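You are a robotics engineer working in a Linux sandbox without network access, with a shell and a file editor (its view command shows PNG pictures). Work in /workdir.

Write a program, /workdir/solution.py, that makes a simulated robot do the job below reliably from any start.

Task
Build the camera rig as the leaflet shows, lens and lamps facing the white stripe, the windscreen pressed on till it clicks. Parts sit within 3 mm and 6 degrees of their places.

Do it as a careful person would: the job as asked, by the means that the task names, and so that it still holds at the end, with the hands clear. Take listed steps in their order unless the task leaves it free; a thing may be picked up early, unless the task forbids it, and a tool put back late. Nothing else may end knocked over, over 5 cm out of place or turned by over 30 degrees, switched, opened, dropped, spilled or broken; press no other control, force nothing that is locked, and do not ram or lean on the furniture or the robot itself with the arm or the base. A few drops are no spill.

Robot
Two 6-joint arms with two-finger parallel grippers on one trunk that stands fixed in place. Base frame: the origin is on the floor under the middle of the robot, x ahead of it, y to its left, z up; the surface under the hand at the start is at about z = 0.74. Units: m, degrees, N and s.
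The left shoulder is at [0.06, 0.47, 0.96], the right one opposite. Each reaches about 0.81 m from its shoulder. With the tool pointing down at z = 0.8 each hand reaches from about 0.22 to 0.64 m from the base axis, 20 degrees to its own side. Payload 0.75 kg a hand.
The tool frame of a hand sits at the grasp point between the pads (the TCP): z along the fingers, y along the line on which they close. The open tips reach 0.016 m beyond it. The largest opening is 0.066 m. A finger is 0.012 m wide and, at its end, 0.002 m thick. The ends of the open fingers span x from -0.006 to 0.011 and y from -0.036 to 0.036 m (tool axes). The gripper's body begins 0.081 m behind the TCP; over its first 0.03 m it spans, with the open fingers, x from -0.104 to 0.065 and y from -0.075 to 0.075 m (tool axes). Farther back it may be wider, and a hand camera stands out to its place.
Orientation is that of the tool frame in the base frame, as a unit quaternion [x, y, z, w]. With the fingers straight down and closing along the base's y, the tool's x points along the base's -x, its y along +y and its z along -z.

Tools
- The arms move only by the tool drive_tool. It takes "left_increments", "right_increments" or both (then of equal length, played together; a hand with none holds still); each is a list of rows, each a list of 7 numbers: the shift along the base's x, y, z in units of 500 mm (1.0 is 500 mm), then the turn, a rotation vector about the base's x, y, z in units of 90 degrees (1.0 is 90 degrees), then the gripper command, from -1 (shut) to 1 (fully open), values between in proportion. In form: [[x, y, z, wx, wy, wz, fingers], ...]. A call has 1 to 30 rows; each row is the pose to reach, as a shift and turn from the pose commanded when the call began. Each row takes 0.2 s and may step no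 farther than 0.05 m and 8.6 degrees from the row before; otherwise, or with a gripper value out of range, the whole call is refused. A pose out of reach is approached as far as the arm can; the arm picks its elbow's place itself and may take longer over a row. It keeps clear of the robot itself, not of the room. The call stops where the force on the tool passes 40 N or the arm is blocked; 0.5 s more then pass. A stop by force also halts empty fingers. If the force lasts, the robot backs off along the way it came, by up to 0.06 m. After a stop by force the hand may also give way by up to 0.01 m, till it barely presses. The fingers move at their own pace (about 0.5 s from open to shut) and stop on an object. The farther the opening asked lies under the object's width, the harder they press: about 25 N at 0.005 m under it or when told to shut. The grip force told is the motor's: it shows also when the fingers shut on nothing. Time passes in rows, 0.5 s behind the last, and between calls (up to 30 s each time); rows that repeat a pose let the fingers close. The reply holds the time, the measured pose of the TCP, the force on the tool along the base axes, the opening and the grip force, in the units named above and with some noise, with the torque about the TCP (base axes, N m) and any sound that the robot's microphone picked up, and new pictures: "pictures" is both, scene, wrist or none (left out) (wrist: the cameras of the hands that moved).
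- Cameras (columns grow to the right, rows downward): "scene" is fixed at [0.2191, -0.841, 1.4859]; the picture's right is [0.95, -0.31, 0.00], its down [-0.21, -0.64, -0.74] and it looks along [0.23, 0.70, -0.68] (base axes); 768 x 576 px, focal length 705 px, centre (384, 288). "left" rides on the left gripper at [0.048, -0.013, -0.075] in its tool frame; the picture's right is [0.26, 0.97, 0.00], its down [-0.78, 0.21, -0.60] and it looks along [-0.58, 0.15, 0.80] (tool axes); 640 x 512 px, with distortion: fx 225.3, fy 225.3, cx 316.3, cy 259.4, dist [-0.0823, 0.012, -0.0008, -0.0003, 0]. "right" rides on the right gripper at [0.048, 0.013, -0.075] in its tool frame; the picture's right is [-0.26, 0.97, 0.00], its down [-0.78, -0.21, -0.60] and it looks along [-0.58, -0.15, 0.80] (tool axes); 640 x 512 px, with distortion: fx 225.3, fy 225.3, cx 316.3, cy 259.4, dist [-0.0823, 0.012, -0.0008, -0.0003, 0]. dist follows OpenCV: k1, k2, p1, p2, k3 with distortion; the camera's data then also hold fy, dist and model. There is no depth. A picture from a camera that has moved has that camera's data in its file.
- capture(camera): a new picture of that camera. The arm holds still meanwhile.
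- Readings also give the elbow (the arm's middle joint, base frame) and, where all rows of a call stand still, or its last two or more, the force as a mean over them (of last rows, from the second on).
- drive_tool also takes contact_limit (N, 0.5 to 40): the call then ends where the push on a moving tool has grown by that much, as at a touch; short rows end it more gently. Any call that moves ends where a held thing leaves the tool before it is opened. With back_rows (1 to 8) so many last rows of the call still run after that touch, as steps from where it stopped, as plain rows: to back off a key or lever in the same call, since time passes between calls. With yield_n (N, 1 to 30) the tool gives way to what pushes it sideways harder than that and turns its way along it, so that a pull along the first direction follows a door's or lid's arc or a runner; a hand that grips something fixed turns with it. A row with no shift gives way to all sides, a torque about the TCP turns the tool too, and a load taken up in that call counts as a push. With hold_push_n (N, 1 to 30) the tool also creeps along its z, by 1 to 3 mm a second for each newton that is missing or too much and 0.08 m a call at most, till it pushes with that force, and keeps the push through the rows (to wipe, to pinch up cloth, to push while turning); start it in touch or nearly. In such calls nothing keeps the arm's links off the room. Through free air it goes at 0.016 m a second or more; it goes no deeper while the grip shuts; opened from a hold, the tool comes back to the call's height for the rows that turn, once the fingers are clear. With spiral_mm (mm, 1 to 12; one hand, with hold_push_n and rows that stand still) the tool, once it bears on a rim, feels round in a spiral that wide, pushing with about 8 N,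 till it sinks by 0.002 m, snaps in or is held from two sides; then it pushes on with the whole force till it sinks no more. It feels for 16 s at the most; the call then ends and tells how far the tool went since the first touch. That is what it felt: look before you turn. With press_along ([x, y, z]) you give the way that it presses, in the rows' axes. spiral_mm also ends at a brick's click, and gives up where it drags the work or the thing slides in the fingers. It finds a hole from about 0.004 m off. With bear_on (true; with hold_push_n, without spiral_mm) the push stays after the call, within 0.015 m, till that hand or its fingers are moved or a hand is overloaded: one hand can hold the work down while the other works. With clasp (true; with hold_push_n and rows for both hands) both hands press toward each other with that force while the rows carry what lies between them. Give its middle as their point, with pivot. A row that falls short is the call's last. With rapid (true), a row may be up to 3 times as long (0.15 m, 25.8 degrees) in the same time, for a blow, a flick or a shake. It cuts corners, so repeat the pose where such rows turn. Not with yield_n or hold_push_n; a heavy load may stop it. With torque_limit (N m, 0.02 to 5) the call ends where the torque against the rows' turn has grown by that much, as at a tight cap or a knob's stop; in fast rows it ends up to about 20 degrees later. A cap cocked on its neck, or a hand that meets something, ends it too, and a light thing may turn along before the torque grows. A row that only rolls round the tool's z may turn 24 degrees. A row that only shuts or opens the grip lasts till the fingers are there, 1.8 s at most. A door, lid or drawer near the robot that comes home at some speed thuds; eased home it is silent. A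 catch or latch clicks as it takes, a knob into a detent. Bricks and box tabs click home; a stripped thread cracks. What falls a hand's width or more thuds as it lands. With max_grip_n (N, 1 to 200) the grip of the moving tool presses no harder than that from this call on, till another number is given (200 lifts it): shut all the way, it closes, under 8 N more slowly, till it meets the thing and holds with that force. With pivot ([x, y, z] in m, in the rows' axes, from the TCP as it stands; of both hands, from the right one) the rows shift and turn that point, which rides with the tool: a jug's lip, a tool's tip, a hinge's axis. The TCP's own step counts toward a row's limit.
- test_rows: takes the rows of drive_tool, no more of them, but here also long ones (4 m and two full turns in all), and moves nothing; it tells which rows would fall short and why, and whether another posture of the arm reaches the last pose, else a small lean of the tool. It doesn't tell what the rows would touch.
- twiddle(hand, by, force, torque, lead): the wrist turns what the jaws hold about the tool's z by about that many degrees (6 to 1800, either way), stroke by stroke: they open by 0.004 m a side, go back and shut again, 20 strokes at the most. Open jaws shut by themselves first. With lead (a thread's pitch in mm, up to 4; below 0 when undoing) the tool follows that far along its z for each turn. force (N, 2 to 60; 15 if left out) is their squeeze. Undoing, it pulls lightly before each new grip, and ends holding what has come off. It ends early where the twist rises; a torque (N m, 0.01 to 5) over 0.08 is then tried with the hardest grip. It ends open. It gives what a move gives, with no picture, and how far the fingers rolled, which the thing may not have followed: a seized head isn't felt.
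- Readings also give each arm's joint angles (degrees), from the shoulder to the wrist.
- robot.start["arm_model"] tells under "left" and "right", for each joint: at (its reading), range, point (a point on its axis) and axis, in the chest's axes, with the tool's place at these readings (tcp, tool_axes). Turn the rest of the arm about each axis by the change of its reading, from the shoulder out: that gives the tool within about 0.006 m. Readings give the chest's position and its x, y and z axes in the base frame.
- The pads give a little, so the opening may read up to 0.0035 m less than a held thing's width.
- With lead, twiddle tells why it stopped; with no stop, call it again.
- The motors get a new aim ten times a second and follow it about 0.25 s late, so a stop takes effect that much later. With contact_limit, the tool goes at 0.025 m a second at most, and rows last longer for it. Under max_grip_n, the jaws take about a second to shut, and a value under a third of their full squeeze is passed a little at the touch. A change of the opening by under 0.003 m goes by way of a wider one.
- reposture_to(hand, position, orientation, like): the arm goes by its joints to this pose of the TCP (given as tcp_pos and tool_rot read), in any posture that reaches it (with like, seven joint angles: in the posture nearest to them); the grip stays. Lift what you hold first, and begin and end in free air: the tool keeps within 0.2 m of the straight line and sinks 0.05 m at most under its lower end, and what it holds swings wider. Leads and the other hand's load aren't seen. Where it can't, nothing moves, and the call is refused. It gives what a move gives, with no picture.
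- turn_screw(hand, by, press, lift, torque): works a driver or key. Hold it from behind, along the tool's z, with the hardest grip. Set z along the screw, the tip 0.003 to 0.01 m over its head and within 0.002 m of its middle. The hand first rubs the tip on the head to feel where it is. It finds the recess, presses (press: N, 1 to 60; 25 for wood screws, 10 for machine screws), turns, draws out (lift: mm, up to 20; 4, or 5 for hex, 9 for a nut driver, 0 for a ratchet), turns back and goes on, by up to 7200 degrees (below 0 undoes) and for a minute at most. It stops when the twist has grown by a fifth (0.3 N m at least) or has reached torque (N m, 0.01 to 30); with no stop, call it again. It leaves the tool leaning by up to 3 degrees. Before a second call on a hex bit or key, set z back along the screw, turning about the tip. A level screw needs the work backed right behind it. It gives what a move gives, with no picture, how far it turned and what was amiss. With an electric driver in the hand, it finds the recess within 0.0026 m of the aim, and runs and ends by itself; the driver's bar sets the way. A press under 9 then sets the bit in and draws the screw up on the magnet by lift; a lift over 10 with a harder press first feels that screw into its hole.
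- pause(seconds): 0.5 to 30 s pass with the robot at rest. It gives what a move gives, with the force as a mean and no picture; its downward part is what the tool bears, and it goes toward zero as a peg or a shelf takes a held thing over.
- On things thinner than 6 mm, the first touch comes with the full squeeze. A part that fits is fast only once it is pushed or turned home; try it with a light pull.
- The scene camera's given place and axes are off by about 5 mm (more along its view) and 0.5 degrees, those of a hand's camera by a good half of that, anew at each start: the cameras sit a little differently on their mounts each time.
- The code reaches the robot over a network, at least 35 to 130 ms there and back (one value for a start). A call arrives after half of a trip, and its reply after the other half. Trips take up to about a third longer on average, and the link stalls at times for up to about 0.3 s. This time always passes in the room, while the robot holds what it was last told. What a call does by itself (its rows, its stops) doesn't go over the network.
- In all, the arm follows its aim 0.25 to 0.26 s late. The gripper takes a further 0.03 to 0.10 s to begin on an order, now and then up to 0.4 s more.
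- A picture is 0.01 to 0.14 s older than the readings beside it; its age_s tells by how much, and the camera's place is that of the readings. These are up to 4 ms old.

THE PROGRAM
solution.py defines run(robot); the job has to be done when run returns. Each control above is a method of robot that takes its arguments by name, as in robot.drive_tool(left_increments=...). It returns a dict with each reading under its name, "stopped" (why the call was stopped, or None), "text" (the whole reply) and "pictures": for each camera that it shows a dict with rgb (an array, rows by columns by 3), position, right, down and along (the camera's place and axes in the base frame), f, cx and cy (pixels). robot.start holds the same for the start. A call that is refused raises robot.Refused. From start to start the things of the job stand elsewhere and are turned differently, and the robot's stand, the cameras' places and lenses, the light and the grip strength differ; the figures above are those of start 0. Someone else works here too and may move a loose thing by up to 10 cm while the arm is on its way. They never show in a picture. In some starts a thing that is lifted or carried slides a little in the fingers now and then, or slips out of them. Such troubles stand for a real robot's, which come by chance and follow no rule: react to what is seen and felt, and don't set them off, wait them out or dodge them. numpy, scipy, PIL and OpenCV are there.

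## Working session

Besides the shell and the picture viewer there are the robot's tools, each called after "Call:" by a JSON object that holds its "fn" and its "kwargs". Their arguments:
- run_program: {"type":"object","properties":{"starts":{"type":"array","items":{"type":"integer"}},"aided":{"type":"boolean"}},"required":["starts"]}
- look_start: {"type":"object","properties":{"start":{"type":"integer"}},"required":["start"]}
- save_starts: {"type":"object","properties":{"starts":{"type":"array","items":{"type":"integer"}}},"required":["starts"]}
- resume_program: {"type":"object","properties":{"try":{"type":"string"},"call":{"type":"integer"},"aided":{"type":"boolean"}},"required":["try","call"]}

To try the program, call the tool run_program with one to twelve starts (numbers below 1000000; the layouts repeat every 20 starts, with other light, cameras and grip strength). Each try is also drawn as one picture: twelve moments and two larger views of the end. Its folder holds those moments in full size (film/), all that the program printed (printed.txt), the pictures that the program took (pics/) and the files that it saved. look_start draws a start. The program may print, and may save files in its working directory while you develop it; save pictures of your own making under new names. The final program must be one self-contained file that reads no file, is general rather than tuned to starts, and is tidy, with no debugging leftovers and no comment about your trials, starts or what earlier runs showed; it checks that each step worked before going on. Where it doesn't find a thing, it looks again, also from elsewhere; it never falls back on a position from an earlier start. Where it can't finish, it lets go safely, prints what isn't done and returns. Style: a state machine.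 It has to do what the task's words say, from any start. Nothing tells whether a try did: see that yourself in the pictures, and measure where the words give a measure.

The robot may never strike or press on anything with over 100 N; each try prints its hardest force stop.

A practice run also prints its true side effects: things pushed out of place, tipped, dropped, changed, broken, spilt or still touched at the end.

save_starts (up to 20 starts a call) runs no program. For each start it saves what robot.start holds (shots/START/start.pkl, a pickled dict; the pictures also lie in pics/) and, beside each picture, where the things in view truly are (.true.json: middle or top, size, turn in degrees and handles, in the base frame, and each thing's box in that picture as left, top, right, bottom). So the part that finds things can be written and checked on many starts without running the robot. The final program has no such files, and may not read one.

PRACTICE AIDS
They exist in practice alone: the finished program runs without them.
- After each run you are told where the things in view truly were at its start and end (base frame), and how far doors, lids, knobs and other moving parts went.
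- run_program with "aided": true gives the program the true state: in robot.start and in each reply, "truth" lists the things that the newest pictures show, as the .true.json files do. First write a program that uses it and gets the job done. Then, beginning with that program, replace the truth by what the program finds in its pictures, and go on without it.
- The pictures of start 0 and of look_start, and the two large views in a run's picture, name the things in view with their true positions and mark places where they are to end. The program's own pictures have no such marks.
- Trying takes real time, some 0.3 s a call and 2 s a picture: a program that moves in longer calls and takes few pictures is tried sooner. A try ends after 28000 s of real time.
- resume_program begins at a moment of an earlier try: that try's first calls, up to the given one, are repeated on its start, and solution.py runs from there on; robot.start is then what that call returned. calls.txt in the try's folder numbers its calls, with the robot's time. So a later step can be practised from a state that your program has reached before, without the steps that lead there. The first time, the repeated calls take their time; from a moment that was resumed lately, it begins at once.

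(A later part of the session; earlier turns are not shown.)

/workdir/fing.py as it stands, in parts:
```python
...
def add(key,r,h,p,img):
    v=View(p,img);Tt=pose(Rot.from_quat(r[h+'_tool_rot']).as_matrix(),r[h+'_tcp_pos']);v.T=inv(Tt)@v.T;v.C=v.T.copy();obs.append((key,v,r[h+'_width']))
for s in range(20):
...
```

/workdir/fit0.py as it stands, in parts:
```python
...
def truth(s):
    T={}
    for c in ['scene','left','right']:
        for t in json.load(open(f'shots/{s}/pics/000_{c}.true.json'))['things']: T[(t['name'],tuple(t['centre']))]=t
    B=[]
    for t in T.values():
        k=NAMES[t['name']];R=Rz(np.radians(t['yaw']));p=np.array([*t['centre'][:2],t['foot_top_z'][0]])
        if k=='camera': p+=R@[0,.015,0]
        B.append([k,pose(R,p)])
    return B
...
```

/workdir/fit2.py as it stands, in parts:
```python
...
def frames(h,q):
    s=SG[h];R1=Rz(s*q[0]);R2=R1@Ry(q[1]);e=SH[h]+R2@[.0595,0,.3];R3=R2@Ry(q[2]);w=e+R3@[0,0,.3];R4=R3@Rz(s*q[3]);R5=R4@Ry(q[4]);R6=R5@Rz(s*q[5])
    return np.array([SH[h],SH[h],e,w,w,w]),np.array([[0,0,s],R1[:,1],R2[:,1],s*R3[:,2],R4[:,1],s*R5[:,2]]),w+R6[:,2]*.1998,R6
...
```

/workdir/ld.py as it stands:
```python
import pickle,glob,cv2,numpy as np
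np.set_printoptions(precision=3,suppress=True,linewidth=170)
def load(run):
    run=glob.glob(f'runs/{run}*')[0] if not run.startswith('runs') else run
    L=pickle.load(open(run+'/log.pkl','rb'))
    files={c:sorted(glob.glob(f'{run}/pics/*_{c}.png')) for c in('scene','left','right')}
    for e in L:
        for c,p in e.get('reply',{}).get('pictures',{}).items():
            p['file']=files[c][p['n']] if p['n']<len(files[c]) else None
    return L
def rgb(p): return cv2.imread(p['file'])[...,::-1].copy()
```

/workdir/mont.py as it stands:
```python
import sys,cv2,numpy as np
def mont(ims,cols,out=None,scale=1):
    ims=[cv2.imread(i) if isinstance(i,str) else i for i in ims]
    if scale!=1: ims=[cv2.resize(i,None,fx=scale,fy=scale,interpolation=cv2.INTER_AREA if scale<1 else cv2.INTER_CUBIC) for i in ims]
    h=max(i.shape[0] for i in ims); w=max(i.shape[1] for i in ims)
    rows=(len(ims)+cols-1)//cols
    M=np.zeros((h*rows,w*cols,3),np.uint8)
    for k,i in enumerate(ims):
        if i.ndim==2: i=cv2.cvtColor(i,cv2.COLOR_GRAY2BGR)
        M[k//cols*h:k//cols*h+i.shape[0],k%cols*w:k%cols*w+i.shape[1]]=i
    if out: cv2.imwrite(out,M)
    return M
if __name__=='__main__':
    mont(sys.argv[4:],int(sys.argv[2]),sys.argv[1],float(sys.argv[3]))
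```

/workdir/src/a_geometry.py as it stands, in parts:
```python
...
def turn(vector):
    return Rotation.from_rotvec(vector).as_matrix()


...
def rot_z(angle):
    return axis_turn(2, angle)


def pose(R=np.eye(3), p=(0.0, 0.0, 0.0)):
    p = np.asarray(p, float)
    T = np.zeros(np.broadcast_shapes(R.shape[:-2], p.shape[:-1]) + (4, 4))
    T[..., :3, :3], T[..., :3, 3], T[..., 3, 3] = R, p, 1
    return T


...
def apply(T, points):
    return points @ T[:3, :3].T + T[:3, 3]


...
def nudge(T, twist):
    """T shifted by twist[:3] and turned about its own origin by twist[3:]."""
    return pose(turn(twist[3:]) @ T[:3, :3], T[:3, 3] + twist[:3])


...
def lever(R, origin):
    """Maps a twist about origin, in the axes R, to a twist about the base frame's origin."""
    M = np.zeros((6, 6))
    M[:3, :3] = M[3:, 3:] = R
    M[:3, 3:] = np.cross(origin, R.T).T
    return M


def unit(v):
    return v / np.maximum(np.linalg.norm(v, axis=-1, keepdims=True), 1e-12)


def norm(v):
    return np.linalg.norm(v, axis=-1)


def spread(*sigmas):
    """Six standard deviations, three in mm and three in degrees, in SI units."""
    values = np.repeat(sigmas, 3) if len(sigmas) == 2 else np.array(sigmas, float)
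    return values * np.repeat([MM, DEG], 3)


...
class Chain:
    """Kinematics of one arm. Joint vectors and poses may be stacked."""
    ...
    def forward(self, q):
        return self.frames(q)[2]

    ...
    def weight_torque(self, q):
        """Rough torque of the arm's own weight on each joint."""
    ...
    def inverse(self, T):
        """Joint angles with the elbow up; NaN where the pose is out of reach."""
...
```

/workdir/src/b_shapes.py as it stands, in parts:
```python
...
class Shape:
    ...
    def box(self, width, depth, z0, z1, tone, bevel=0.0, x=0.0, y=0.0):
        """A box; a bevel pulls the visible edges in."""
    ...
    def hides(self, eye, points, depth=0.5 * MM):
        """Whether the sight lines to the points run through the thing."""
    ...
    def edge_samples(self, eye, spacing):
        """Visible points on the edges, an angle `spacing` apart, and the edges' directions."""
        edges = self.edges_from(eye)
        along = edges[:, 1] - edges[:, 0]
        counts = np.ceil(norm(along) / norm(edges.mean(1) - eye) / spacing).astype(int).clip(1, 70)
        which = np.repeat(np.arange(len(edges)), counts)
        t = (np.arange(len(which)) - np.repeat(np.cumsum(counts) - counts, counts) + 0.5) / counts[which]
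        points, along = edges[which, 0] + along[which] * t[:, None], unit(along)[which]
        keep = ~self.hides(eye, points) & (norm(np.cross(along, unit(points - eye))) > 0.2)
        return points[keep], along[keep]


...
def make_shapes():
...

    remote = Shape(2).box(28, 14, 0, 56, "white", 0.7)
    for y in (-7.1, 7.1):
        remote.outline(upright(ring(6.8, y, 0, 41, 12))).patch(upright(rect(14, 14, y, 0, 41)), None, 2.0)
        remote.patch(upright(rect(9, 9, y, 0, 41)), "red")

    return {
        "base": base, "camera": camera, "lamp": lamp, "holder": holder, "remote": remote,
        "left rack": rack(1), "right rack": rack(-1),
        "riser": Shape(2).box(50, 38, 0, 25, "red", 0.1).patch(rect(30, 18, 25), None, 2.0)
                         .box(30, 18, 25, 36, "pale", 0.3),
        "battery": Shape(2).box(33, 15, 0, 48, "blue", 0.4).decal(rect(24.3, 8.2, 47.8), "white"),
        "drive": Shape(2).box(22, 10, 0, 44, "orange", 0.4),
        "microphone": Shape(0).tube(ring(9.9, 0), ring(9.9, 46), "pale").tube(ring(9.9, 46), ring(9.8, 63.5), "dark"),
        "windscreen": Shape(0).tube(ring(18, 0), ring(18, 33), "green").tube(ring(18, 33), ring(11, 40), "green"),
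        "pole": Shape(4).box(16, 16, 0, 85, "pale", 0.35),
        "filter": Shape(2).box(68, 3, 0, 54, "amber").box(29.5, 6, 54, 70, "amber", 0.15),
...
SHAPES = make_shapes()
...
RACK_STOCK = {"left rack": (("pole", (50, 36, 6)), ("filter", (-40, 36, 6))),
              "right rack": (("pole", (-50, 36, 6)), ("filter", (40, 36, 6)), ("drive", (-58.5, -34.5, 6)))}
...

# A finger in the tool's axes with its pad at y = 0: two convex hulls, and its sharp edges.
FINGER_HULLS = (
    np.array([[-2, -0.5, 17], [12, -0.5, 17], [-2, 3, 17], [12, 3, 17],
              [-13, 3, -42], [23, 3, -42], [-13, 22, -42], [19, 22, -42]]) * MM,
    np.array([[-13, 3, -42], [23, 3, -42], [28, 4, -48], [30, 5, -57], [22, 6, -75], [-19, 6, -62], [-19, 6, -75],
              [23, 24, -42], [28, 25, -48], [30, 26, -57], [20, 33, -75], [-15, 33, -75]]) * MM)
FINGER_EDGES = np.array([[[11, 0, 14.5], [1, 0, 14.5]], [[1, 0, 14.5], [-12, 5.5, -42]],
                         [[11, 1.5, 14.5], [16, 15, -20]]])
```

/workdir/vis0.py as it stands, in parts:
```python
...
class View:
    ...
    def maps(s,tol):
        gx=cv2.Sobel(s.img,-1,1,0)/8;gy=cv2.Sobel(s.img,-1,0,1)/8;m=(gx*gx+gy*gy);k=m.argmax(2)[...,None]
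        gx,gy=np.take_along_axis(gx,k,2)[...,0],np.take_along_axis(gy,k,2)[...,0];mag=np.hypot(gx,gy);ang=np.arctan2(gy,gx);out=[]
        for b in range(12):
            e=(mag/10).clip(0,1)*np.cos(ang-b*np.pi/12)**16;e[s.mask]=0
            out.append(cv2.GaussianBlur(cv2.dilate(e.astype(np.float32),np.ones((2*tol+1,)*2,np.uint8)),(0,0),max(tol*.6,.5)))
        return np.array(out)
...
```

View /workdir/v/a.png

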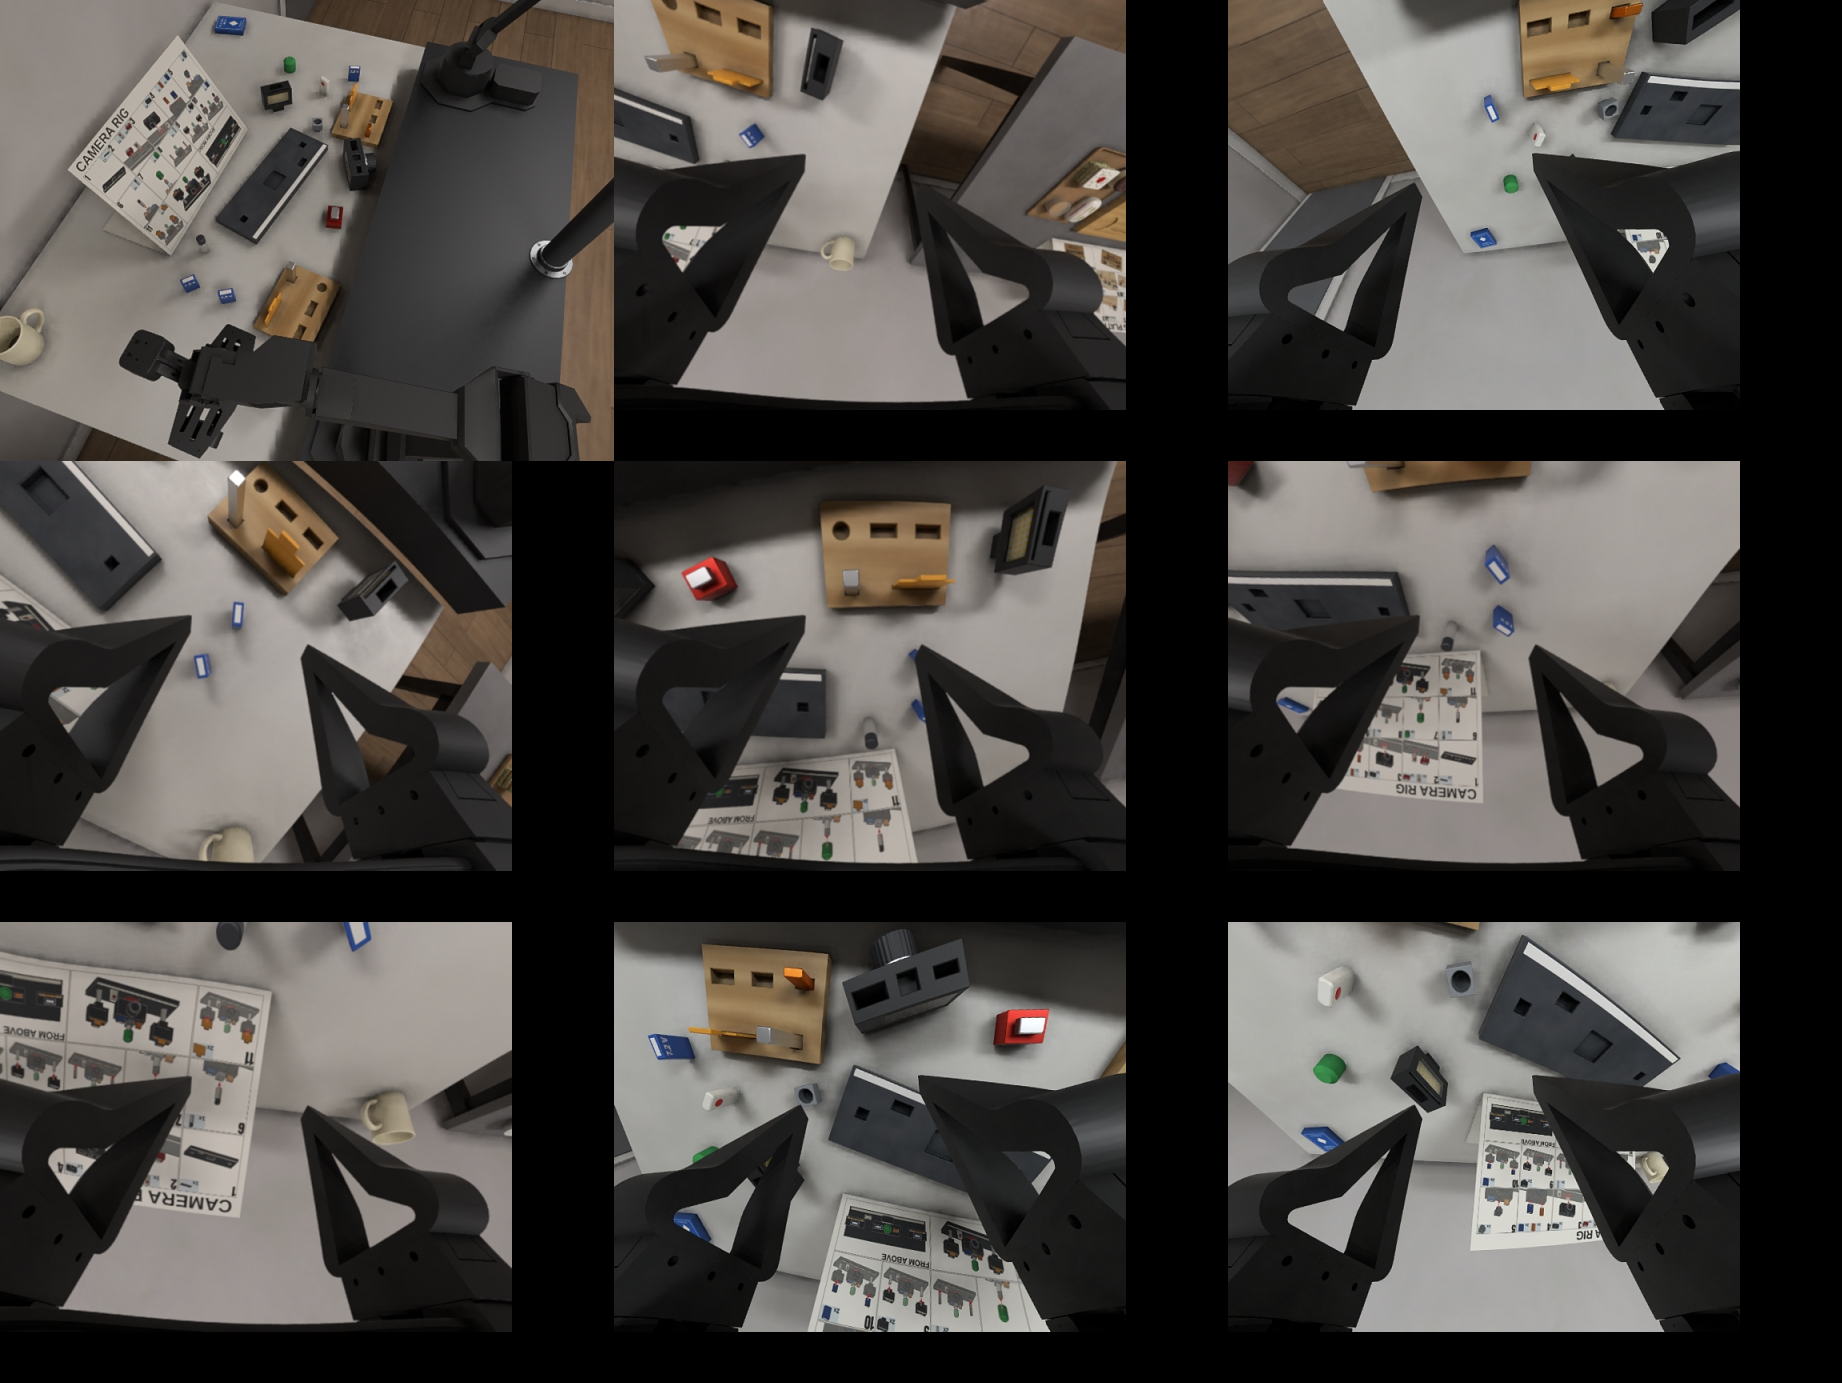

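```bash
cd /workdir && cat > build.py <<'EOF'
"""build.py [dev] : concatenates src/*.py into lib.py (importable) and solution.py"""
import glob,sys
def source(): return ''.join(open(f).read() for f in sorted(glob.glob('/workdir/src/[a-z]_*.py')))
if __name__=='__main__':
    s=source(); open('/workdir/lib.py','w').write(s)
    if len(sys.argv)>1:
        if sys.argv[1]=='dev': s+='\n\n'+open('/workdir/devhooks.py').read()+'\n'+'\n'.join(sys.argv[2:])+'\n'
        open('/workdir/solution.py','w').write(s)
EOF
python build.py; python - <<'EOF'
import pickle,numpy as np,json,glob
np.set_printoptions(precision=4,suppress=True,linewidth=170)
from lib import *
s=pickle.load(open('shots/0/start.pkl','rb'))
print(s['arm_model']['left'])
for k in range(0,20,3):
    s=pickle.load(open(f'shots/{k}/start.pkl','rb'))
    m=s['arm_model']['right']
    j=m['joints'] if 'joints' in m else m
    print(k,s['chest position'],j[1] if isinstance(j,list) else '', s['pictures']['scene']['position'],s['pictures']['scene']['f'],s['pictures']['left']['f'],s['pictures']['left']['dist'])
names={}
for f in glob.glob('shots/*/pics/*.true.json')+glob.glob('runs/009*/log.pkl'):
    if f.endswith('json'): T=json.load(open(f))['things']
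    else: T=[t for e in pickle.load(open(f,'rb')) for t in e['reply'].get('truth',[])]
    for t in T:
        if t['name'] not in ('rig base','camera riser','video camera','blue battery','memory drive','microphone holder','pencil microphone','shutter remote','lamp pole','panel lamp','amber filter','green windscreen'):
            names.setdefault(t['name'],set()).add((tuple(t['centre']),tuple(t['size']),t['yaw'],t['tilt']))
for n,v in names.items(): print(n,len(v),sorted(v)[:12])
EOF
```

```text
{'at': [51.82, 16.48, 0.0, 82.63, 0.04, 81.8, 51.53], 'range': [[-175.0, 175.0], [-104.0, 70.0], [0.0, 0.0], [2.0, 178.0], [-175.0, 175.0], [-105.0, 126.0], [-175.0, 175.0]], 'point': [[0.06, 0.47, -0.048], [0.06, 0.47, 0.0], [0.06, 0.47, 0.0], [0.1479, 0.3582, 0.2708], [0.27, 0.203, 0.2391], [0.331, 0.1254, 0.2233], [0.3299, 0.1266, 0.1186]], 'axis': [[0.0, 0.0, -1.0], [0.7861, 0.6181, 0.0], [0.0, 0.0, 0.0], [0.7861, 0.6181, 0.0], [-0.6103, 0.7762, 0.1583], [0.786, 0.6182, -0.0008], [0.0104, -0.012, 0.9999]], 'slides': [False, False, False, False, False, False, False], 'tcp': [0.329, 0.1278, 0.0236], 'tool_axes': [[-0.9999, 0.0041, 0.0097], [0.0042, 0.9999, 0.012], [-0.0096, 0.012, -0.9999]]}
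0 [0.0, -0.0, 0.9599]  [ 0.2191 -0.841   1.4859] 704.7 225.3 [-0.0823  0.012  -0.0008 -0.0003  0.    ]
3 [-0.0, -0.0, 0.96]  [0.0962 0.5214 1.7342] 523.8 225.3 [-0.0823  0.012  -0.0008 -0.0003  0.    ]
6 [0.0001, 0.0001, 0.96]  [-0.4958 -0.921   1.9428] 791.3 225.3 [-0.0823  0.012  -0.0008 -0.0003  0.    ]
9 [-0.0, -0.0, 0.9602]  [ 0.2027 -0.6158  1.6091] 525.1 225.3 [-0.0823  0.012  -0.0008 -0.0003  0.    ]
12 [0.0, 0.0001, 0.9599]  [0.4537 0.6937 1.5414] 603.7 225.3 [-0.0823  0.012  -0.0008 -0.0003  0.    ]
15 [-0.0, -0.0001, 0.96]  [-0.0263  0.4014  2.0585] 791.3 225.3 [-0.0823  0.012  -0.0008 -0.0003  0.    ]
18 [-0.0, -0.0001, 0.96]  [-0.2197  0.389   1.4312] 642.0 225.3 [-0.0823  0.012  -0.0008 -0.0003  0.    ]
parts block 6 [((0.292, -0.122, 0.749), (0.17, 0.13, 0.018), -92.0, 0), ((0.31, 0.358, 0.749), (0.17, 0.13, 0.018), -82.0, 0), ((0.361, -0.288, 0.749), (0.17, 0.13, 0.018), -95.0, 0), ((0.371, -0.292, 0.749), (0.17, 0.13, 0.018), -88.0, 0), ((0.374, -0.333, 0.749), (0.17, 0.13, 0.018), -87.0, 0), ((0.406, 0.289, 0.749), (0.17, 0.13, 0.018), -90.0, 0)]
leaflet 4 [((0.736, -0.005, 0.873), (0.42, 0.193, 0.265), -82.0, 0), ((0.75, 0.011, 0.873), (0.42, 0.193, 0.265), -83.0, 0), ((0.76, -0.073, 0.873), (0.42, 0.193, 0.265), -94.0, 0), ((0.782, 0.102, 0.873), (0.42, 0.193, 0.265), -93.0, 0)]
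mug 1 [((0.845, 0.49, 0.787), (0.116, 0.078, 0.095), -102.0, 0)]
pack of cards 1 [((0.845, -0.49, 0.749), (0.066, 0.092, 0.019), -78.0, 0)]
```

```bash
cd /workdir
python - <<'EOF'
import re
s=open('/workdir/src/b_shapes.py').read()
s=s.replace('''        """Visible points on the edges, an angle `spacing` apart, and the edges' directions."""''','''        """Visible points on the edges, an angle `spacing` apart, with the edges' directions and weights."""''')
s=s.replace('''        return points[keep], along[keep]
''','''        return points[keep], along[keep], 1 / (1 + counts[which[keep]] / 6)
''')
i=s.index('# A finger in the tool')
s=s[:i]+'''# A finger in the tool's axes with its pad at y = 0: two convex hulls, and its sharp edges.
FINGER_HULLS = (
    np.array([[-1, -0.3, 17], [12, -0.3, 17], [-1, 2.5, 17], [12, 2.5, 17],
              [-22, 5, -40], [23, 3, -42], [-22, 12, -40], [-13, 24, -42], [19, 24, -42]]) * MM,
    np.array([[-22, 5, -40], [23, 3, -42], [28, 4, -48], [30, 5, -57], [22, 6, -75], [-22, 6, -62], [-19, 6, -75],
              [23, 24, -42], [28, 25, -48], [30, 26, -57], [20, 33, -75], [-15, 33, -75]]) * MM)
FINGER_EDGES = np.array([[[10.9, 0.55, 16.4], [1.45, 0.28, 15.75]], [[-1.13, 0.14, 15.55], [-20.7, 5.52, -38.8]],
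                         [[9.29, 1.24, 13.9], [16.2, 15.7, -20.0]]])
'''
open('/workdir/src/b_shapes.py','w').write(s)
EOF
cat > src/c_view.py <<'EOF'


# ---------------------------------------------------------------- pictures

BINS = 12           # directions of edges that are told apart
PIXEL_SIGMA = 0.45


def bin_of(normal):
    return np.round(np.arctan2(normal[..., 1], normal[..., 0]) / np.pi * BINS).astype(int) % BINS


def across(tangent):
    return unit(tangent)[..., ::-1] * [-1, 1]


class View:
    """One picture. Points are given in the camera's axes."""

    def __init__(self, picture, camera):
        self.camera, self.rgb = camera, np.asarray(picture["rgb"])
        self.f, self.centre = picture["f"], np.array([picture["cx"], picture["cy"]])
        self.dist = np.array(picture.get("dist", np.zeros(5)), float)
        self.size = np.array(self.rgb.shape[1::-1])
        self.image = cv2.GaussianBlur(np.sqrt(self.rgb.astype(np.float32) + 4) * 16, (0, 0), 0.6)
        self.blind = np.zeros(self.rgb.shape[:2], np.uint8)
        self.maps = {}

    def project(self, points):
        depth = np.maximum(points[..., 2], 1 * MM)
        x, y = points[..., 0] / depth, points[..., 1] / depth
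        k1, k2, p1, p2 = self.dist[:4]
        r = x * x + y * y
        g = 1 + k1 * r + k2 * r * r + 2 * (p1 * y + p2 * x)
        return np.stack([x * g + p2 * r, y * g + p1 * r], -1) * self.f + self.centre

    def slopes(self, points):
        """The points' pixels, and how these move with the points."""
        uv = self.project(points[..., None, :] + np.r_[np.zeros((1, 3)), np.eye(3) * 1e-6])
        return uv[..., 0, :], np.swapaxes(uv[..., 1:, :] - uv[..., :1, :], -1, -2) / 1e-6

    def cells(self, uv):
        """Rows and columns of pixels, kept within the picture."""
        uv = (uv + 0.5).clip(0, self.size - 1).astype(np.int32)
        return uv[..., 1], uv[..., 0]

    def sees(self, points):
        uv = self.project(points)
        inside = (uv > 3).all(-1) & (uv < self.size - 4).all(-1) & (points[..., 2] > 20 * MM)
        return inside & (self.blind[self.cells(uv)] == 0)

    def cover(self, points, border):
        """Marks the convex hull of points as hidden."""
        t = np.linspace(0, 0.5, 4)[:, None, None, None]
        points = (points[:, None] * t + points * (1 - t)).reshape(-1, 3)
        points = points[points[:, 2] > np.maximum(4 * MM, 0.3 * norm(points[:, :2]))]
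        if len(points):
            hull = cv2.convexHull(self.project(points).clip(-4000, 4000).round().astype(np.int32))
            cv2.fillConvexPoly(self.blind, hull, 1)
            cv2.polylines(self.blind, [hull], True, 1, 2 * border + 1)

    def match(self, uv, normal, reach):
        """Offset along each normal to the nearest clear edge, and how clear that is."""
        span = np.ceil(reach) + 1.5
        steps = np.arange(-span, span + 0.1, 0.5)
        line = uv[:, None] + normal[:, None] * steps[:, None]
        grids = ((line + across(normal)[:, None] * side).astype(np.float32) for side in (-1.3, 0, 1.3))
        profile = sum(cv2.remap(self.image, grid, None, cv2.INTER_CUBIC, borderMode=cv2.BORDER_REPLICATE)
                      for grid in grids) / 3
        slope = np.sqrt(((profile[:, 2:] - profile[:, :-2]) ** 2).mean(2))
        before, at, after, steps = slope[:, :-2], slope[:, 1:-1], slope[:, 2:], steps[2:-2]
        merit = ((at >= before) & (at > after)) * np.minimum(at, 30) ** 0.7 * np.exp(-0.5 * (steps / reach / 0.6) ** 2)
        best = np.arange(len(uv)), merit.argmax(1)
        before, at, after = before[best], at[best], after[best]
        offset = steps[best[1]] + 0.25 * (before - after) / np.minimum(before - 2 * at + after, -1e-6)
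        found = merit[best] > 0
        return np.where(found, offset, 0), found * ((at - 1.5) / 5).clip(0, 1)

    def edge_map(self, slack):
        """For each direction, how clear an edge lies within `slack` pixels."""
        if slack not in self.maps:
            if slack:
                kernel = np.ones((2 * slack - 1,) * 2, np.uint8)
                self.maps[slack] = np.array([cv2.blur(cv2.dilate(layer, kernel), (slack // 2 * 2 + 3,) * 2)
                                             for layer in self.edge_map(0)])
            else:
                self.maps[0] = self.find_edges()
        return self.maps[slack]

    def find_edges(self):
        gx, gy = (cv2.Sobel(self.image, -1, i, 1 - i, scale=1 / 8) for i in (1, 0))
        xx, yy, xy = (cv2.transform(a * b, np.ones((1, 3)) / 3) for a, b in ((gx, gx), (gy, gy), (gx, gy)))
        size = np.sqrt(xx + yy)
        clear = ((size - 1) / 5).clip(0, 1) * (size / (cv2.dilate(size, np.ones((3, 3), np.uint8)) + 0.1)) ** 2
        clear = (clear * (self.blind == 0) * 255).astype(np.uint8)
        angle = (cv2.phase(xx - yy, 2 * xy) / (2 * np.pi) * 256).astype(np.uint8)
        tables = np.cos((np.arange(256) / 256 - np.arange(BINS)[:, None] / BINS) * np.pi) ** 12 * 255
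        return np.array([cv2.multiply(clear, cv2.LUT(angle, table.astype(np.uint8)), scale=1 / 255)
                         for table in tables])


@dataclass
class Outline:
    """Samples of a thing's edges, placed in a camera's axes, and the point that twists turn them about."""
    points: np.ndarray
    along: np.ndarray
    weights: np.ndarray
    pivot: np.ndarray

    def moved(self, twist):
        R = turn(twist[3:])
        return Outline((self.points - self.pivot) @ R.T + self.pivot + twist[:3], self.along @ R.T,
                       self.weights, self.pivot + twist[:3])

    def flow(self, view):
        """Pixels, the edges' normals there, and how the pixels move with a twist."""
        uv, G = view.slopes(self.points)
        normal = across((G @ self.along[..., None])[..., 0])
        return uv, normal, np.concatenate([G, np.cross((self.points - self.pivot)[:, None], G)], -1)

    def doubt(self, view, covariance):
        """By how many pixels the edges may be off."""
        _, normal, J = self.flow(view)
        J = (normal[:, None] @ J)[:, 0]
        return np.sqrt(np.percentile(((J @ covariance) * J).sum(1), 80))

    def search(self, view, covariance, rng):
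        """The twist that lays the samples on edges, found by drawing from ever narrower clouds."""
        values, vectors = np.linalg.eigh(covariance)
        root = vectors * np.sqrt(values.clip(0))
        doubt = self.doubt(view, covariance)
        some = rng.permutation(len(self.points))[:250]
        few = Outline(self.points[some], self.along[some], np.sqrt(self.weights[some]), self.pivot)
        uv, normal, J = few.flow(view)
        J, bins = (J @ root).reshape(-1, 6).T.astype(np.float32), bin_of(normal)
        best = np.zeros((1, 6))
        for slack, step in [(7, 7)] * (doubt > 6) * 2 + [(3, 3)] * (doubt > 2) * 2 + [(1, 1.5), (1, 0.8)]:
            if len(best) == 1:
                draws = rng.normal(size=(int(np.clip(300 * doubt, 600, 4000)), 6)) * 1.3
            else:
                spreading = np.linalg.cholesky(np.linalg.inv(J @ J.T / len(uv) / step ** 2 + 4 * np.eye(6)))
                draws = np.repeat(best, 25, 0) + rng.normal(size=(25 * len(best), 6)) @ spreading.T * 0.6
            draws = np.r_[best, draws]
            rows, columns = view.cells(uv.astype(np.float32) + (draws.astype(np.float32) @ J).reshape(-1, *uv.shape))
            merit = view.edge_map(slack)[bins, rows, columns] @ few.weights / few.weights.sum() / 255
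            best = draws[np.argsort(0.004 * (draws ** 2).sum(1) - merit)[:30]]
        return root @ best[0]

    def fit(self, view, covariance, twist, reach):
        """Draws the samples onto the edges. Gives the twist, its information and pull, and the share that fits."""
        for reach in (reach, (reach + 1.5) / 2, 1.5):
            uv, normal, J = self.moved(twist).flow(view)
            J = (normal[:, None] @ J)[:, 0]
            offset, clear = view.match(uv, normal, reach)
            step = np.zeros(6)
            for _ in range(4):
                inlier = clear / (1 + ((offset - J @ step) / (0.25 + reach / 3)) ** 2) ** 2
                weighted = J.T * (inlier * self.weights / PIXEL_SIGMA ** 2)
                information, pull = weighted @ J, weighted @ offset
                step = np.linalg.solve(np.eye(6) + covariance @ information,
                                       covariance @ (pull + information @ twist)) - twist
            twist = twist + step
        return twist, information, pull - information @ step, np.average(inlier, weights=np.sqrt(self.weights))

    def model_error(self, view):
        """Covariance of the twist that small faults of the model and of the edges' look may feign."""
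        distance, ray = norm(self.pivot), unit(self.pivot)
        blur = 0.12 * MM + 0.15 * distance / view.f
        angle = blur / (norm(self.points - self.points.mean(0)).mean() + 1 * MM)
        error = np.diag(np.repeat([blur, angle], 3) ** 2)
        error[:3, :3] += np.outer(ray, ray) * (0.5 * angle * distance) ** 2
        return error
EOF
cat > src/d_belief.py <<'EOF'


# ---------------------------------------------------------------- what is believed, and how surely

class Frame:
    """A pose relative to a parent frame, or to the base frame, with six error states in the filter."""

    def __init__(self, T, parent=None):
        self.T, self.parent, self.slot = T, parent, None

    def place(self):
        return self.T if self.parent is None else self.parent.place() @ self.T

    def own_lever(self):
        return lever(np.eye(3) if self.parent is None else self.parent.place()[:3, :3], self.place()[:3, 3])

    def jacobian(self, states):
        """Twist about the base frame's origin per error state."""
        J = np.zeros((6, states)) if self.parent is None else self.parent.jacobian(states)
        J[:, self.slot] = self.own_lever()
        return J

    def correct(self, error):
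        self.T = nudge(self.T, error)

    def rides_on(self, frame):
        return self.parent is not None and (self.parent is frame or self.parent.rides_on(frame))


class Body(Frame):
    """A thing in the room."""

    def __init__(self, kind, T, parent=None):
        super().__init__(T, parent)
        self.kind, self.shape = kind, SHAPES[kind]

    def middle(self):
        return apply(self.place(), self.shape.centre)


class Hand(Frame):
    """Where a hand truly is for a reading: the arm's foot, the joints' zeros, gains and sag, and some play."""

    PLAY = spread(0.8, 0.3)
    SIGMA = np.r_[PLAY, spread(2.0, 0.5), np.array([0.8, 1.0, 1.2, 2.0, 2.5, 2.0]) * DEG,
                  np.array([0, 0.1, 0.2, 0.8, 1.0, 0.5]) * DEG, np.full(6, 0.004)]
    MID_POSTURE = np.array([45, 15, 85, 0, 75, 0]) * DEG

    def __init__(self, chain, q):
        super().__init__(None)
        self.chain, self.q, self.errors = chain, q, np.zeros(len(self.SIGMA))

    def joint_errors(self, q):
        return np.c_[np.eye(6), np.diag(self.chain.weight_torque(q)), np.diag(q - self.MID_POSTURE)]

    def true_pose(self, q):
        foot = pose(p=self.chain.shoulder)
        T = self.chain.forward(q + self.joint_errors(q) @ self.errors[12:])
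        return nudge(nudge(foot, self.errors[6:12]) @ inv(foot) @ T, self.errors[:6])

    def reading_for(self, T):
        """The joint readings at which the hand is truly at T."""
        q = self.chain.inverse(T)
        for _ in range(4):
            if not np.isnan(q).any():
                q = self.chain.inverse(nudge(self.chain.forward(q), gap(T, self.true_pose(q))))
        return q

    def place(self):
        if self.T is None:
            self.T = self.true_pose(self.q)
        return self.T

    def jacobian(self, states):
        at_tcp = lever(np.eye(3), self.place()[:3, 3])
        J = np.zeros((6, states))
        J[:, self.slot] = np.c_[at_tcp, lever(np.eye(3), self.chain.shoulder),
                                at_tcp @ self.chain.jacobian(self.q) @ self.joint_errors(self.q)]
        return J

    def correct(self, error):
        self.errors, self.T = self.errors + error, None


class Belief:
    """The filter over all frames."""

    def __init__(self):
        self.frames, self.P = [], np.zeros((0, 0))

    def add(self, frame, sigma):
        frame.slot = slice(len(self.P), len(self.P) + len(sigma))
        self.frames.append(frame)
        self.P = np.pad(self.P, (0, len(sigma)))
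        self.loosen(frame, sigma)
        return frame

    def remove(self, frame):
        self.P = np.delete(np.delete(self.P, frame.slot, 0), frame.slot, 1)
        self.frames.remove(frame)
        start = 0
        for other in self.frames:
            other.slot = slice(start, start + other.slot.stop - other.slot.start)
            start = other.slot.stop

    def loosen(self, frame, sigma, R=np.eye(3)):
        """Adds doubt to a frame's pose, along the axes R of its parent."""
        root = np.diag(sigma)
        root[:6] = lever(R, np.zeros(3)) @ root[:6]
        self.P[frame.slot, frame.slot] += root @ root.T

    def attach(self, frame, parent):
        """Lets the frame ride on another from now on, where it is."""
        J, place = frame.jacobian(len(self.P)), frame.place()
        frame.parent, frame.T = parent, place
        if parent is not None:
            J, frame.T = J - parent.jacobian(len(self.P)), inv(parent.place()) @ place
        rows = np.linalg.solve(frame.own_lever(), J)
        self.P[frame.slot] = rows @ self.P
        self.P[:, frame.slot] = self.P @ rows.T

    def snapshot(self, frame):
        """A frame that stays where the given one is now."""
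        copy = self.add(Frame(np.eye(4), frame), np.zeros(6))
        self.attach(copy, None)
        return copy

    def move_hand(self, hand, q):
        """New readings: the play is the more renewed, the farther the joints have gone."""
        kept = np.exp(-norm(q - hand.q) / 0.6)
        play = slice(hand.slot.start, hand.slot.start + 6)
        self.P[play] *= kept
        self.P[:, play] *= kept
        self.P[play, play] += np.diag(Hand.PLAY ** 2) * (1 - kept ** 2)
        hand.errors[:6] *= kept
        hand.q, hand.T = q, None

    def relative(self, frame, other, point):
        """Twist of a frame against another per error state, about a point and in the other's axes."""
        J = frame.jacobian(len(self.P)) - other.jacobian(len(self.P))
        return np.linalg.solve(lever(other.place()[:3, :3], point), J)

    def covariance(self, frame, other, point):
        A = self.relative(frame, other, point)
        return A @ self.P @ A.T

    def update(self, linearise, information, pull=np.zeros(6)):
        """Takes in a measured twist; linearise() gives what is left of it, and its Jacobian."""
        applied = np.zeros(len(self.P))
        for _ in range(4):
            residual, A = linearise()
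            K = self.P @ A.T
            blend = np.linalg.inv(np.eye(6) + information @ A @ K)
            step = K @ blend @ (pull + information @ (residual + A @ applied)) - applied
            for frame in self.frames:
                if step[frame.slot].any():
                    frame.correct(step[frame.slot])
            applied += step
            if norm((A @ step)[3:]) < 1 * DEG:
                break
        self.P -= K @ blend @ information @ K.T
        self.P = (self.P + self.P.T) / 2

    def pin(self, frame, T, sigma, R=np.eye(3)):
        """Takes in that a frame's pose is T within sigma, along the axes R of its parent."""
        A = np.zeros((6, len(self.P)))
        A[:, frame.slot] = np.eye(6)
        root = lever(R, np.zeros(3)) / sigma
        self.update(lambda: (gap(T, frame.T), A), root @ root.T)
EOF
cat fit2.py | head -70
```

```text
from fit0 import *
import pickle
D,B,VV=pickle.load(open('fit1.pkl','rb'))
def frames(h,q):
    s=SG[h];R1=Rz(s*q[0]);R2=R1@Ry(q[1]);e=SH[h]+R2@[.0595,0,.3];R3=R2@Ry(q[2]);w=e+R3@[0,0,.3];R4=R3@Rz(s*q[3]);R5=R4@Ry(q[4]);R6=R5@Rz(s*q[5])
    return np.array([SH[h],SH[h],e,w,w,w]),np.array([[0,0,s],R1[:,1],R2[:,1],s*R3[:,2],R4[:,1],s*R5[:,2]]),w+R6[:,2]*.1998,R6
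def grav(h,q):
    O,A,p,R=frames(h,q);e,w=O[2],O[3];ms=[(.8,(SH[h]+e)/2,2),(.7,(e+w)/2,3),(1.0,w+R@[-.01,0,.09],6)]
    return np.array([sum(np.cross(c-O[j],[0,0,-9.81*m])@A[j] for m,c,n in ms if j<n) for j in range(6)])
for h in('left','right'):
  X=[x for x in VV if x[0]==h]
  for model in (['mount'],['off'],['mount','off'],['mount','off','base'],['mount','off','grav'],['mount','off','sign'],['mount','off','grav','sign'],['mount','off','grav','dir'],['mount','off','gain'],['mount','off','grav','gain','base']):
    Js=[];Y=[]
    for _,f,T,T0,r,_,_ in X:
        q=np.radians(np.delete(r[h+'_joint angles'],2));O,A,p,R=frames(h,q);c=T0[:3,3]
        Jq=np.r_[np.cross(A,c-O).T,A.T];g=grav(h,q);J=[]
        if 'mount' in model: J.append(np.block([[R,np.zeros((3,3))],[np.zeros((3,3)),R]]))
        if 'off' in model: J.append(Jq)
        if 'base' in model: J.append(np.r_[np.c_[np.eye(3),np.cross(np.eye(3),c-SH[h]).T],np.c_[np.zeros((3,3)),np.eye(3)]])
        if 'grav' in model: J.append((Jq*g)[:,1:5])
        if 'sign' in model: J.append((Jq*np.tanh(g/.05))[:,3:6])
        if 'gain' in model: J.append(Jq*(q-[.7,.5,1.5,0,1,0]))
        if 'dir' in model: J.append(Jq*np.tanh((np.array([*r[h+'_ft_force'],*r[h+'_wrist_torque']])@np.r_[np.cross(A,p-O).T,A.T])/.05))
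        Js.append(np.hstack(J));Y.append(gap(T,T0))
    Js=np.array(Js);Y=np.array(Y);sc=np.array([1e3]*3+[57.3*3]*3);w=np.ones(len(Y))
    for it in range(8):
        A_=(Js*sc[:,None]*w[:,None,None]).reshape(-1,Js.shape[2]);x=np.linalg.solve(A_.T@A_+np.eye(A_.shape[1])*300,A_.T@(Y*sc*w[:,None]).ravel());res=(Y-Js@x);w=1/(1+((res*sc)**2).mean(1)/3)
    print(h,model,(np.median(np.abs(res),0)*1.48*([1e3]*3+[57.3]*3)).round(2))
    if model in(['mount','off','grav'],['mount','off','grav','sign']): print('    ',(x[:3]*1e3).round(1),np.degrees(x[3:]).round(2))
```

```bash
cd /workdir && cat >> src/b_shapes.py <<'EOF'


def sphere_grid(xs, ys, zs, radius):
    return [(x, y, z, radius) for x in xs for y in ys for z in zs]


# Spheres (x, y, z, radius) that fill a finger, and the rest of the hand.
FINGER_SPHERES = np.array(
    sphere_grid((2, 6, 10), (1.2,), (15,), 1.2) + sphere_grid((0, 5, 10), (2.7,), (9,), 2.5)
    + sphere_grid((-2, 4, 10), (5,), (1,), 3.7) + sphere_grid((-5, 3, 10), (7.5,), (-9,), 5)
    + sphere_grid((-8, 1, 10), (10.5,), (-22,), 7.5) + sphere_grid((-11, 1, 13), (15,), (-39,), 10)
    + sphere_grid((-8, 16), (19,), (-60,), 14)) * MM
HAND_SPHERES = np.array(
    sphere_grid((-20, 20), (-55, -28, 0, 28, 55), (-100,), 21) + sphere_grid((-85, -55), (-15, 15), (-102, -132), 21)
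    + sphere_grid((48,), (-12, 12), (-92,), 19) + sphere_grid((0,), (-35, 35), (-130,), 38)
    + sphere_grid((0,), (0,), (-165, -205), 42)) * MM
BOTH_FINGERS = np.array([[1, 1, 1], [1, -1, 1]])


def on_fingers(points, opening):
    """Points of the finger model on both fingers, in the tool's axes."""
    return np.stack([(points + [0, opening / 2, 0]) * side for side in BOTH_FINGERS])


def hand_spheres(opening):
    """Centres and radii of the spheres of a whole hand."""
    centres = np.concatenate([*on_fingers(FINGER_SPHERES[:, :3], opening), HAND_SPHERES[:, :3]])
    return centres, np.r_[FINGER_SPHERES[:, 3], FINGER_SPHERES[:, 3], HAND_SPHERES[:, 3]]
EOF
cat > src/e_world.py <<'EOF'


# ---------------------------------------------------------------- the room, kept up to date from pictures

GOOD_FIT = 0.4      # share of a thing's edges that must be met in a picture


def tool_reading(reply, hand):
    return pose(Rotation.from_quat(reply[hand + "_tool_rot"]).as_matrix(), reply[hand + "_tcp_pos"])


def joint_reading(reply, hand, chain):
    """The joint angles, sharpened by the finer reading of the tool's place."""
    q = np.delete(reply[hand + "_joint angles"], 2) * DEG
    weights = 1 / spread(0.1, 0.1)
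    J, miss = chain.jacobian(q) * weights[:, None], gap(tool_reading(reply, hand), chain.forward(q)) * weights
    return q + np.linalg.solve(J.T @ J + np.eye(6) / (0.06 * DEG) ** 2, J.T @ miss)


def camera_pose(picture):
    axes = np.array([picture["right"], picture["down"], picture["along"]]).T
    return pose(Rotation.from_matrix(axes).as_matrix(), picture["position"])


class World:
    """The hands, the cameras and the things, as far as they are known."""

    def __init__(self, start):
        self.belief, self.bodies, self.rng = Belief(), [], np.random.default_rng(0)
        self.hands, self.openings = {}, {}
        self.cameras = {"scene": self.belief.add(Frame(camera_pose(start["pictures"]["scene"])), spread(7, 0.6))}
        for name, sign in zip(HANDS, (-1, 1)):
            chain = Chain(np.add(start["chest position"], start["arm_model"][name]["point"][1]), sign)
            hand = self.hands[name] = self.belief.add(Hand(chain, joint_reading(start, name, chain)), Hand.SIGMA)
            mount = inv(chain.forward(hand.q)) @ camera_pose(start["pictures"][name])
            self.cameras[name] = self.belief.add(Frame(mount, hand), spread(2.5, 0.35))
        self.read(start)

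    def read(self, reply):
        for name, hand in self.hands.items():
            self.belief.move_hand(hand, joint_reading(reply, name, hand.chain))
            self.openings[name] = reply[name + "_width"]

    def add(self, kind, T, sigma, parent=None):
        self.bodies.append(self.belief.add(Body(kind, T, parent), sigma))
        return self.bodies[-1]

    def remove(self, body):
        self.bodies.remove(body)
        self.belief.remove(body)

    def of_kind(self, kind):
        return [body for body in self.bodies if body.kind == kind]

    def view(self, name, picture, calibrate=False):
        """The picture of a camera, with the robot's own parts marked."""
        view = View(picture, self.cameras[name])
        if calibrate and name in HANDS:
            self.sight_fingers(view, name)
        to_camera = inv(view.camera.place())
        cube = np.array(list(itertools.product((-1, 1), repeat=3))) * 0.8
        for other, hand in self.hands.items():
            tool = to_camera @ hand.place()
            for hull in FINGER_HULLS:
                for finger in on_fingers(hull, self.openings[other]):
                    view.cover(apply(tool, finger), 4)
            elbow, wrist = hand.chain.frames(hand.q)[:2]
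            links = [(hand.chain.shoulder - 0.15 * UP, hand.chain.shoulder, 0.1), (hand.chain.shoulder, elbow, 0.06)]
            if other == name:
                view.blind[int(0.92 * view.size[1]):] = 1
            else:
                links.append((elbow, wrist, 0.05))
                for sphere in HAND_SPHERES:
                    view.cover(apply(tool, sphere[:3] + cube * (sphere[3] + 8 * MM)), 2)
            for a, b, radius in links:
                view.cover(apply(to_camera, np.r_[a + cube * radius, b + cube * radius]), 2)
        return view

    def sight_fingers(self, view, name):
        """Learns from the fingers' edges how the camera sits on its hand."""
        edges = on_fingers(FINGER_EDGES * MM, self.openings[name]).reshape(-1, 2, 3)
        along = edges[:, 1] - edges[:, 0]
        points = (edges[:, None, 0] + along[:, None] * np.linspace(0.15, 0.85, 12)[:, None]).reshape(-1, 3)
        T = inv(view.camera.T)
        points, along = apply(T, points), np.repeat(unit(along), 12, 0) @ T[:3, :3].T
        self.align(view, self.hands[name], Outline(points, along, np.full(len(points), 0.2), points.mean(0)),
                   spread(0.6, 0.8), 0.55)
        view.maps.clear()

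    def hidden(self, eye, points, but=()):
        """Whether other things stand between the eye and the points."""
        hidden, middle = np.zeros(len(points), bool), points.mean(0)
        sight, size = middle - eye, norm(points - middle).max()
        for body in self.bodies:
            offset = body.middle() - eye
            nearest = np.clip(offset @ sight / (sight @ sight), 0, 1)
            if body not in but and norm(offset - sight * nearest) < body.shape.radius + size * nearest:
                T = inv(body.place())
                hidden |= body.shape.hides(apply(T, eye), apply(T, points))
        return hidden

    def outline(self, view, shape, place, but=()):
        """The edges of a shape at a place that the view should show, or None if they are too few."""
        camera = view.camera.place()
        T = inv(camera) @ place
        if not view.sees(apply(T, shape.edges[:, 0])).any() and norm(T[:3, 3]) > 2 * shape.radius:
            return None
        points, along, weights = shape.edge_samples(inv(T)[:3, 3], 3.5 / view.f)
        keep = view.sees(apply(T, points))
        if keep.any():
            keep[keep] = ~self.hidden(camera[:3, 3], apply(place, points[keep]), but)
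        if keep.sum() < 12:
            return None
        points = apply(T, points[keep])
        return Outline(points, along[keep] @ T[:3, :3].T, weights[keep], points.mean(0))

    def align(self, view, frame, outline, floor=np.zeros(6), needed=GOOD_FIT):
        """Fits an outline that rides on the frame and, if enough of it is met, takes that in. Gives the share met."""
        centre = pose(p=outline.pivot)
        anchor = inv(frame.place()) @ view.camera.place() @ centre
        error = outline.model_error(view) + np.diag(floor ** 2)
        covariance = self.belief.covariance(frame, view.camera, (frame.place() @ anchor)[:3, 3]) + error
        doubt = outline.doubt(view, covariance)
        twist = outline.search(view, covariance, self.rng) if doubt > 1.3 else np.zeros(6)
        twist, information, pull, share = outline.fit(view, covariance, twist, np.clip(2 * doubt, 2, 3))
        if share >= needed:
            def linearise():
                place = frame.place() @ anchor
                return (gap(nudge(centre, twist), inv(view.camera.place()) @ place),
                        self.belief.relative(frame, view.camera, place[:3, 3]))

            cap = np.linalg.inv(np.eye(6) + information @ error)
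            self.belief.update(linearise, cap @ information, cap @ pull)
        return share

    def track(self, view, body):
        """The share of the body's edges that the view confirms, or None if it isn't in sight."""
        outline = self.outline(view, body.shape, body.place(), [body])
        return None if outline is None else self.align(view, body, outline)

    def observe(self, view, doubtful=()):
        """Takes in a picture: all things as one if the camera's place is unsure, then each by itself."""
        outlines = {body: self.outline(view, body.shape, body.place(), [body]) for body in self.bodies}
        seen = sorted((body for body in self.bodies if outlines[body]), key=lambda body: -len(outlines[body].points))
        still = [body for body in seen if body not in doubtful and not body.rides_on(view.camera.parent)]
        if still:
            points, along, weights = (np.concatenate([getattr(outlines[body], field) for body in still])
                                      for field in ("points", "along", "weights"))
            everything = Outline(points, along, weights, points.mean(0))
            middle = apply(view.camera.place(), everything.pivot)
            if everything.doubt(view, self.belief.covariance(still[0], view.camera, middle)) > 1.3:
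                self.align(view, still[0], everything, spread(1.0, 0.4), 0.25)
        shares = {body: self.track(view, body) for body in still + [body for body in seen if body not in still]}
        return {body: share for body, share in shares.items() if share is not None}
EOF
cat > tv.py <<'EOF'
# test helpers on logged runs
import os,time,json,pickle,glob
os.system('python /workdir/build.py')
from lib import *
import lib
from ld import load,rgb
from mont import mont
NAMES={'rig base':'base','camera riser':'riser','video camera':'camera','blue battery':'battery','memory drive':'drive','microphone holder':'holder','pencil microphone':'microphone','shutter remote':'remote','lamp pole':'pole','panel lamp':'lamp','amber filter':'filter','green windscreen':'windscreen'}
def replies(run):
    L=load(run);out=[]
    for e in L:
        r=e.get('reply')
        if r is None: continue
        for c,p in r['pictures'].items(): p['rgb']=rgb(p) if p['file'] else None
        out.append(r)
    return out
def tpose(t):
    k=NAMES[t['name']];R=rot_z(t['yaw']*DEG);p=np.array([*t['centre'][:2],t['foot_top_z'][0]])
    if k=='camera': p+=R@[0,.015,0]
    return k,pose(R,p)
def truths(R):
    T={}
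    for r in R:
        for t in r.get('truth',[]):
            if t['name'] in NAMES and not any(n==t['name'] and norm(np.subtract(c,t['centre']))<.01 for n,c in T): T[(t['name'],tuple(t['centre']))]=t
    B=[tpose(t) for t in T.values() if t['tilt']<5]
    for k,P in list(B):
        if k=='pole':
            n='left rack' if P[1,3]>0.02 else 'right rack';B.append((n,P@pose(p=-np.array(RACK_STOCK[n][0][1])*MM)))
    return B
def draw(W,v,box=None,z=2,mask=True,bodies=None):
    im=(255*(v.rgb[...,::-1]/220.).clip(0,1)**.6).astype(np.uint8)
    if mask: im[v.blind>0]=im[v.blind>0]*[1,.8,.6]+[0,0,60]
    im=cv2.resize(im,None,fx=z,fy=z,interpolation=cv2.INTER_CUBIC)
    for b in bodies or W.bodies:
        o=W.outline(v,b.shape,b.place(),[b])
        if o is None: continue
        for u in (v.project(o.points)+.5)*z-.5: cv2.circle(im,(int(round(u[0])),int(round(u[1]))),1 if z>2 else 0,(0,0,255) if z>2 else (0,255,0),-1)
    return im if box is None else im[box[1]*z:box[3]*z,box[0]*z:box[2]*z]
U=np.repeat([1e3,1/DEG],3)
EOF
cat > t1.py <<'EOF'
from tv import *
import sys
def setup(s,verbose=True):
    R=replies(f'009_start{s}');W=World(R[0]);V=[]
    for k,T in truths(R): W.add(k,T,spread(.5,.5,.1,.05,.05,.5))
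    m0={h:W.cameras[h].T.copy() for h in HANDS}
    for i,r in enumerate(R):
        W.read(r)
        for c in ('scene',)+HANDS:
            if c not in r['pictures']: continue
            t=time.process_time();v=W.view(c,r['pictures'][c],True);T0=v.camera.place();sh=W.observe(v);v.name=c
            if verbose: print(i,c,'%.2fs'%(time.process_time()-t),(gap(v.camera.place(),T0)*U).round(1),(gap(W.cameras[c].T,m0[c])*U).round(1) if c in HANDS else '',' '.join(f'{b.kind[:3]}{int(x*100)}' for b,x in sh.items()))
            v.camera=Frame(v.camera.place());V.append(v)
    return W,V
if __name__=='__main__':
    W,V=setup(sys.argv[1])
    mont([draw(W,V[i],z=1) for i in (3,4,5,6,8,9)],3,'v/a.png')
EOF
python t1.py 23
```

```text
Traceback (most recent call last):
  File "/workdir/t1.py", line 16, in <module>
    W,V=setup(sys.argv[1])
        ~~~~~^^^^^^^^^^^^^
  File "/workdir/t1.py", line 11, in setup
    t=time.process_time();v=W.view(c,r['pictures'][c],True);T0=v.camera.place();sh=W.observe(v);v.name=c
                                                                                   ~~~~~~~~~^^^
  File "/workdir/lib.py", line 898, in observe
    self.align(view, still[0], everything, spread(1.0, 0.4), 0.25)
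    ~~~~~~~~~~^^^^^^^^^^^^^^^^^^^^^^^^^^^^^^^^^^^^^^^^^^^^^^^^^^^^
  File "/workdir/lib.py", line 870, in align
    twist = outline.search(view, covariance, self.rng) if doubt > 1.3 else np.zeros(6)
            ~~~~~~~~~~~~~~^^^^^^^^^^^^^^^^^^^^^^^^^^^^
  File "/workdir/lib.py", line 542, in search
    for slack, step in [(7, 7)] * (doubt > 6) * 2 + [(3, 3)] * (doubt > 2) * 2 + [(1, 1.5), (1, 0.8)]:
                       ~~~~~~~~~^~~~~~~~~~~~~
TypeError: can't multiply sequence by non-int of type 'numpy.bool'
```

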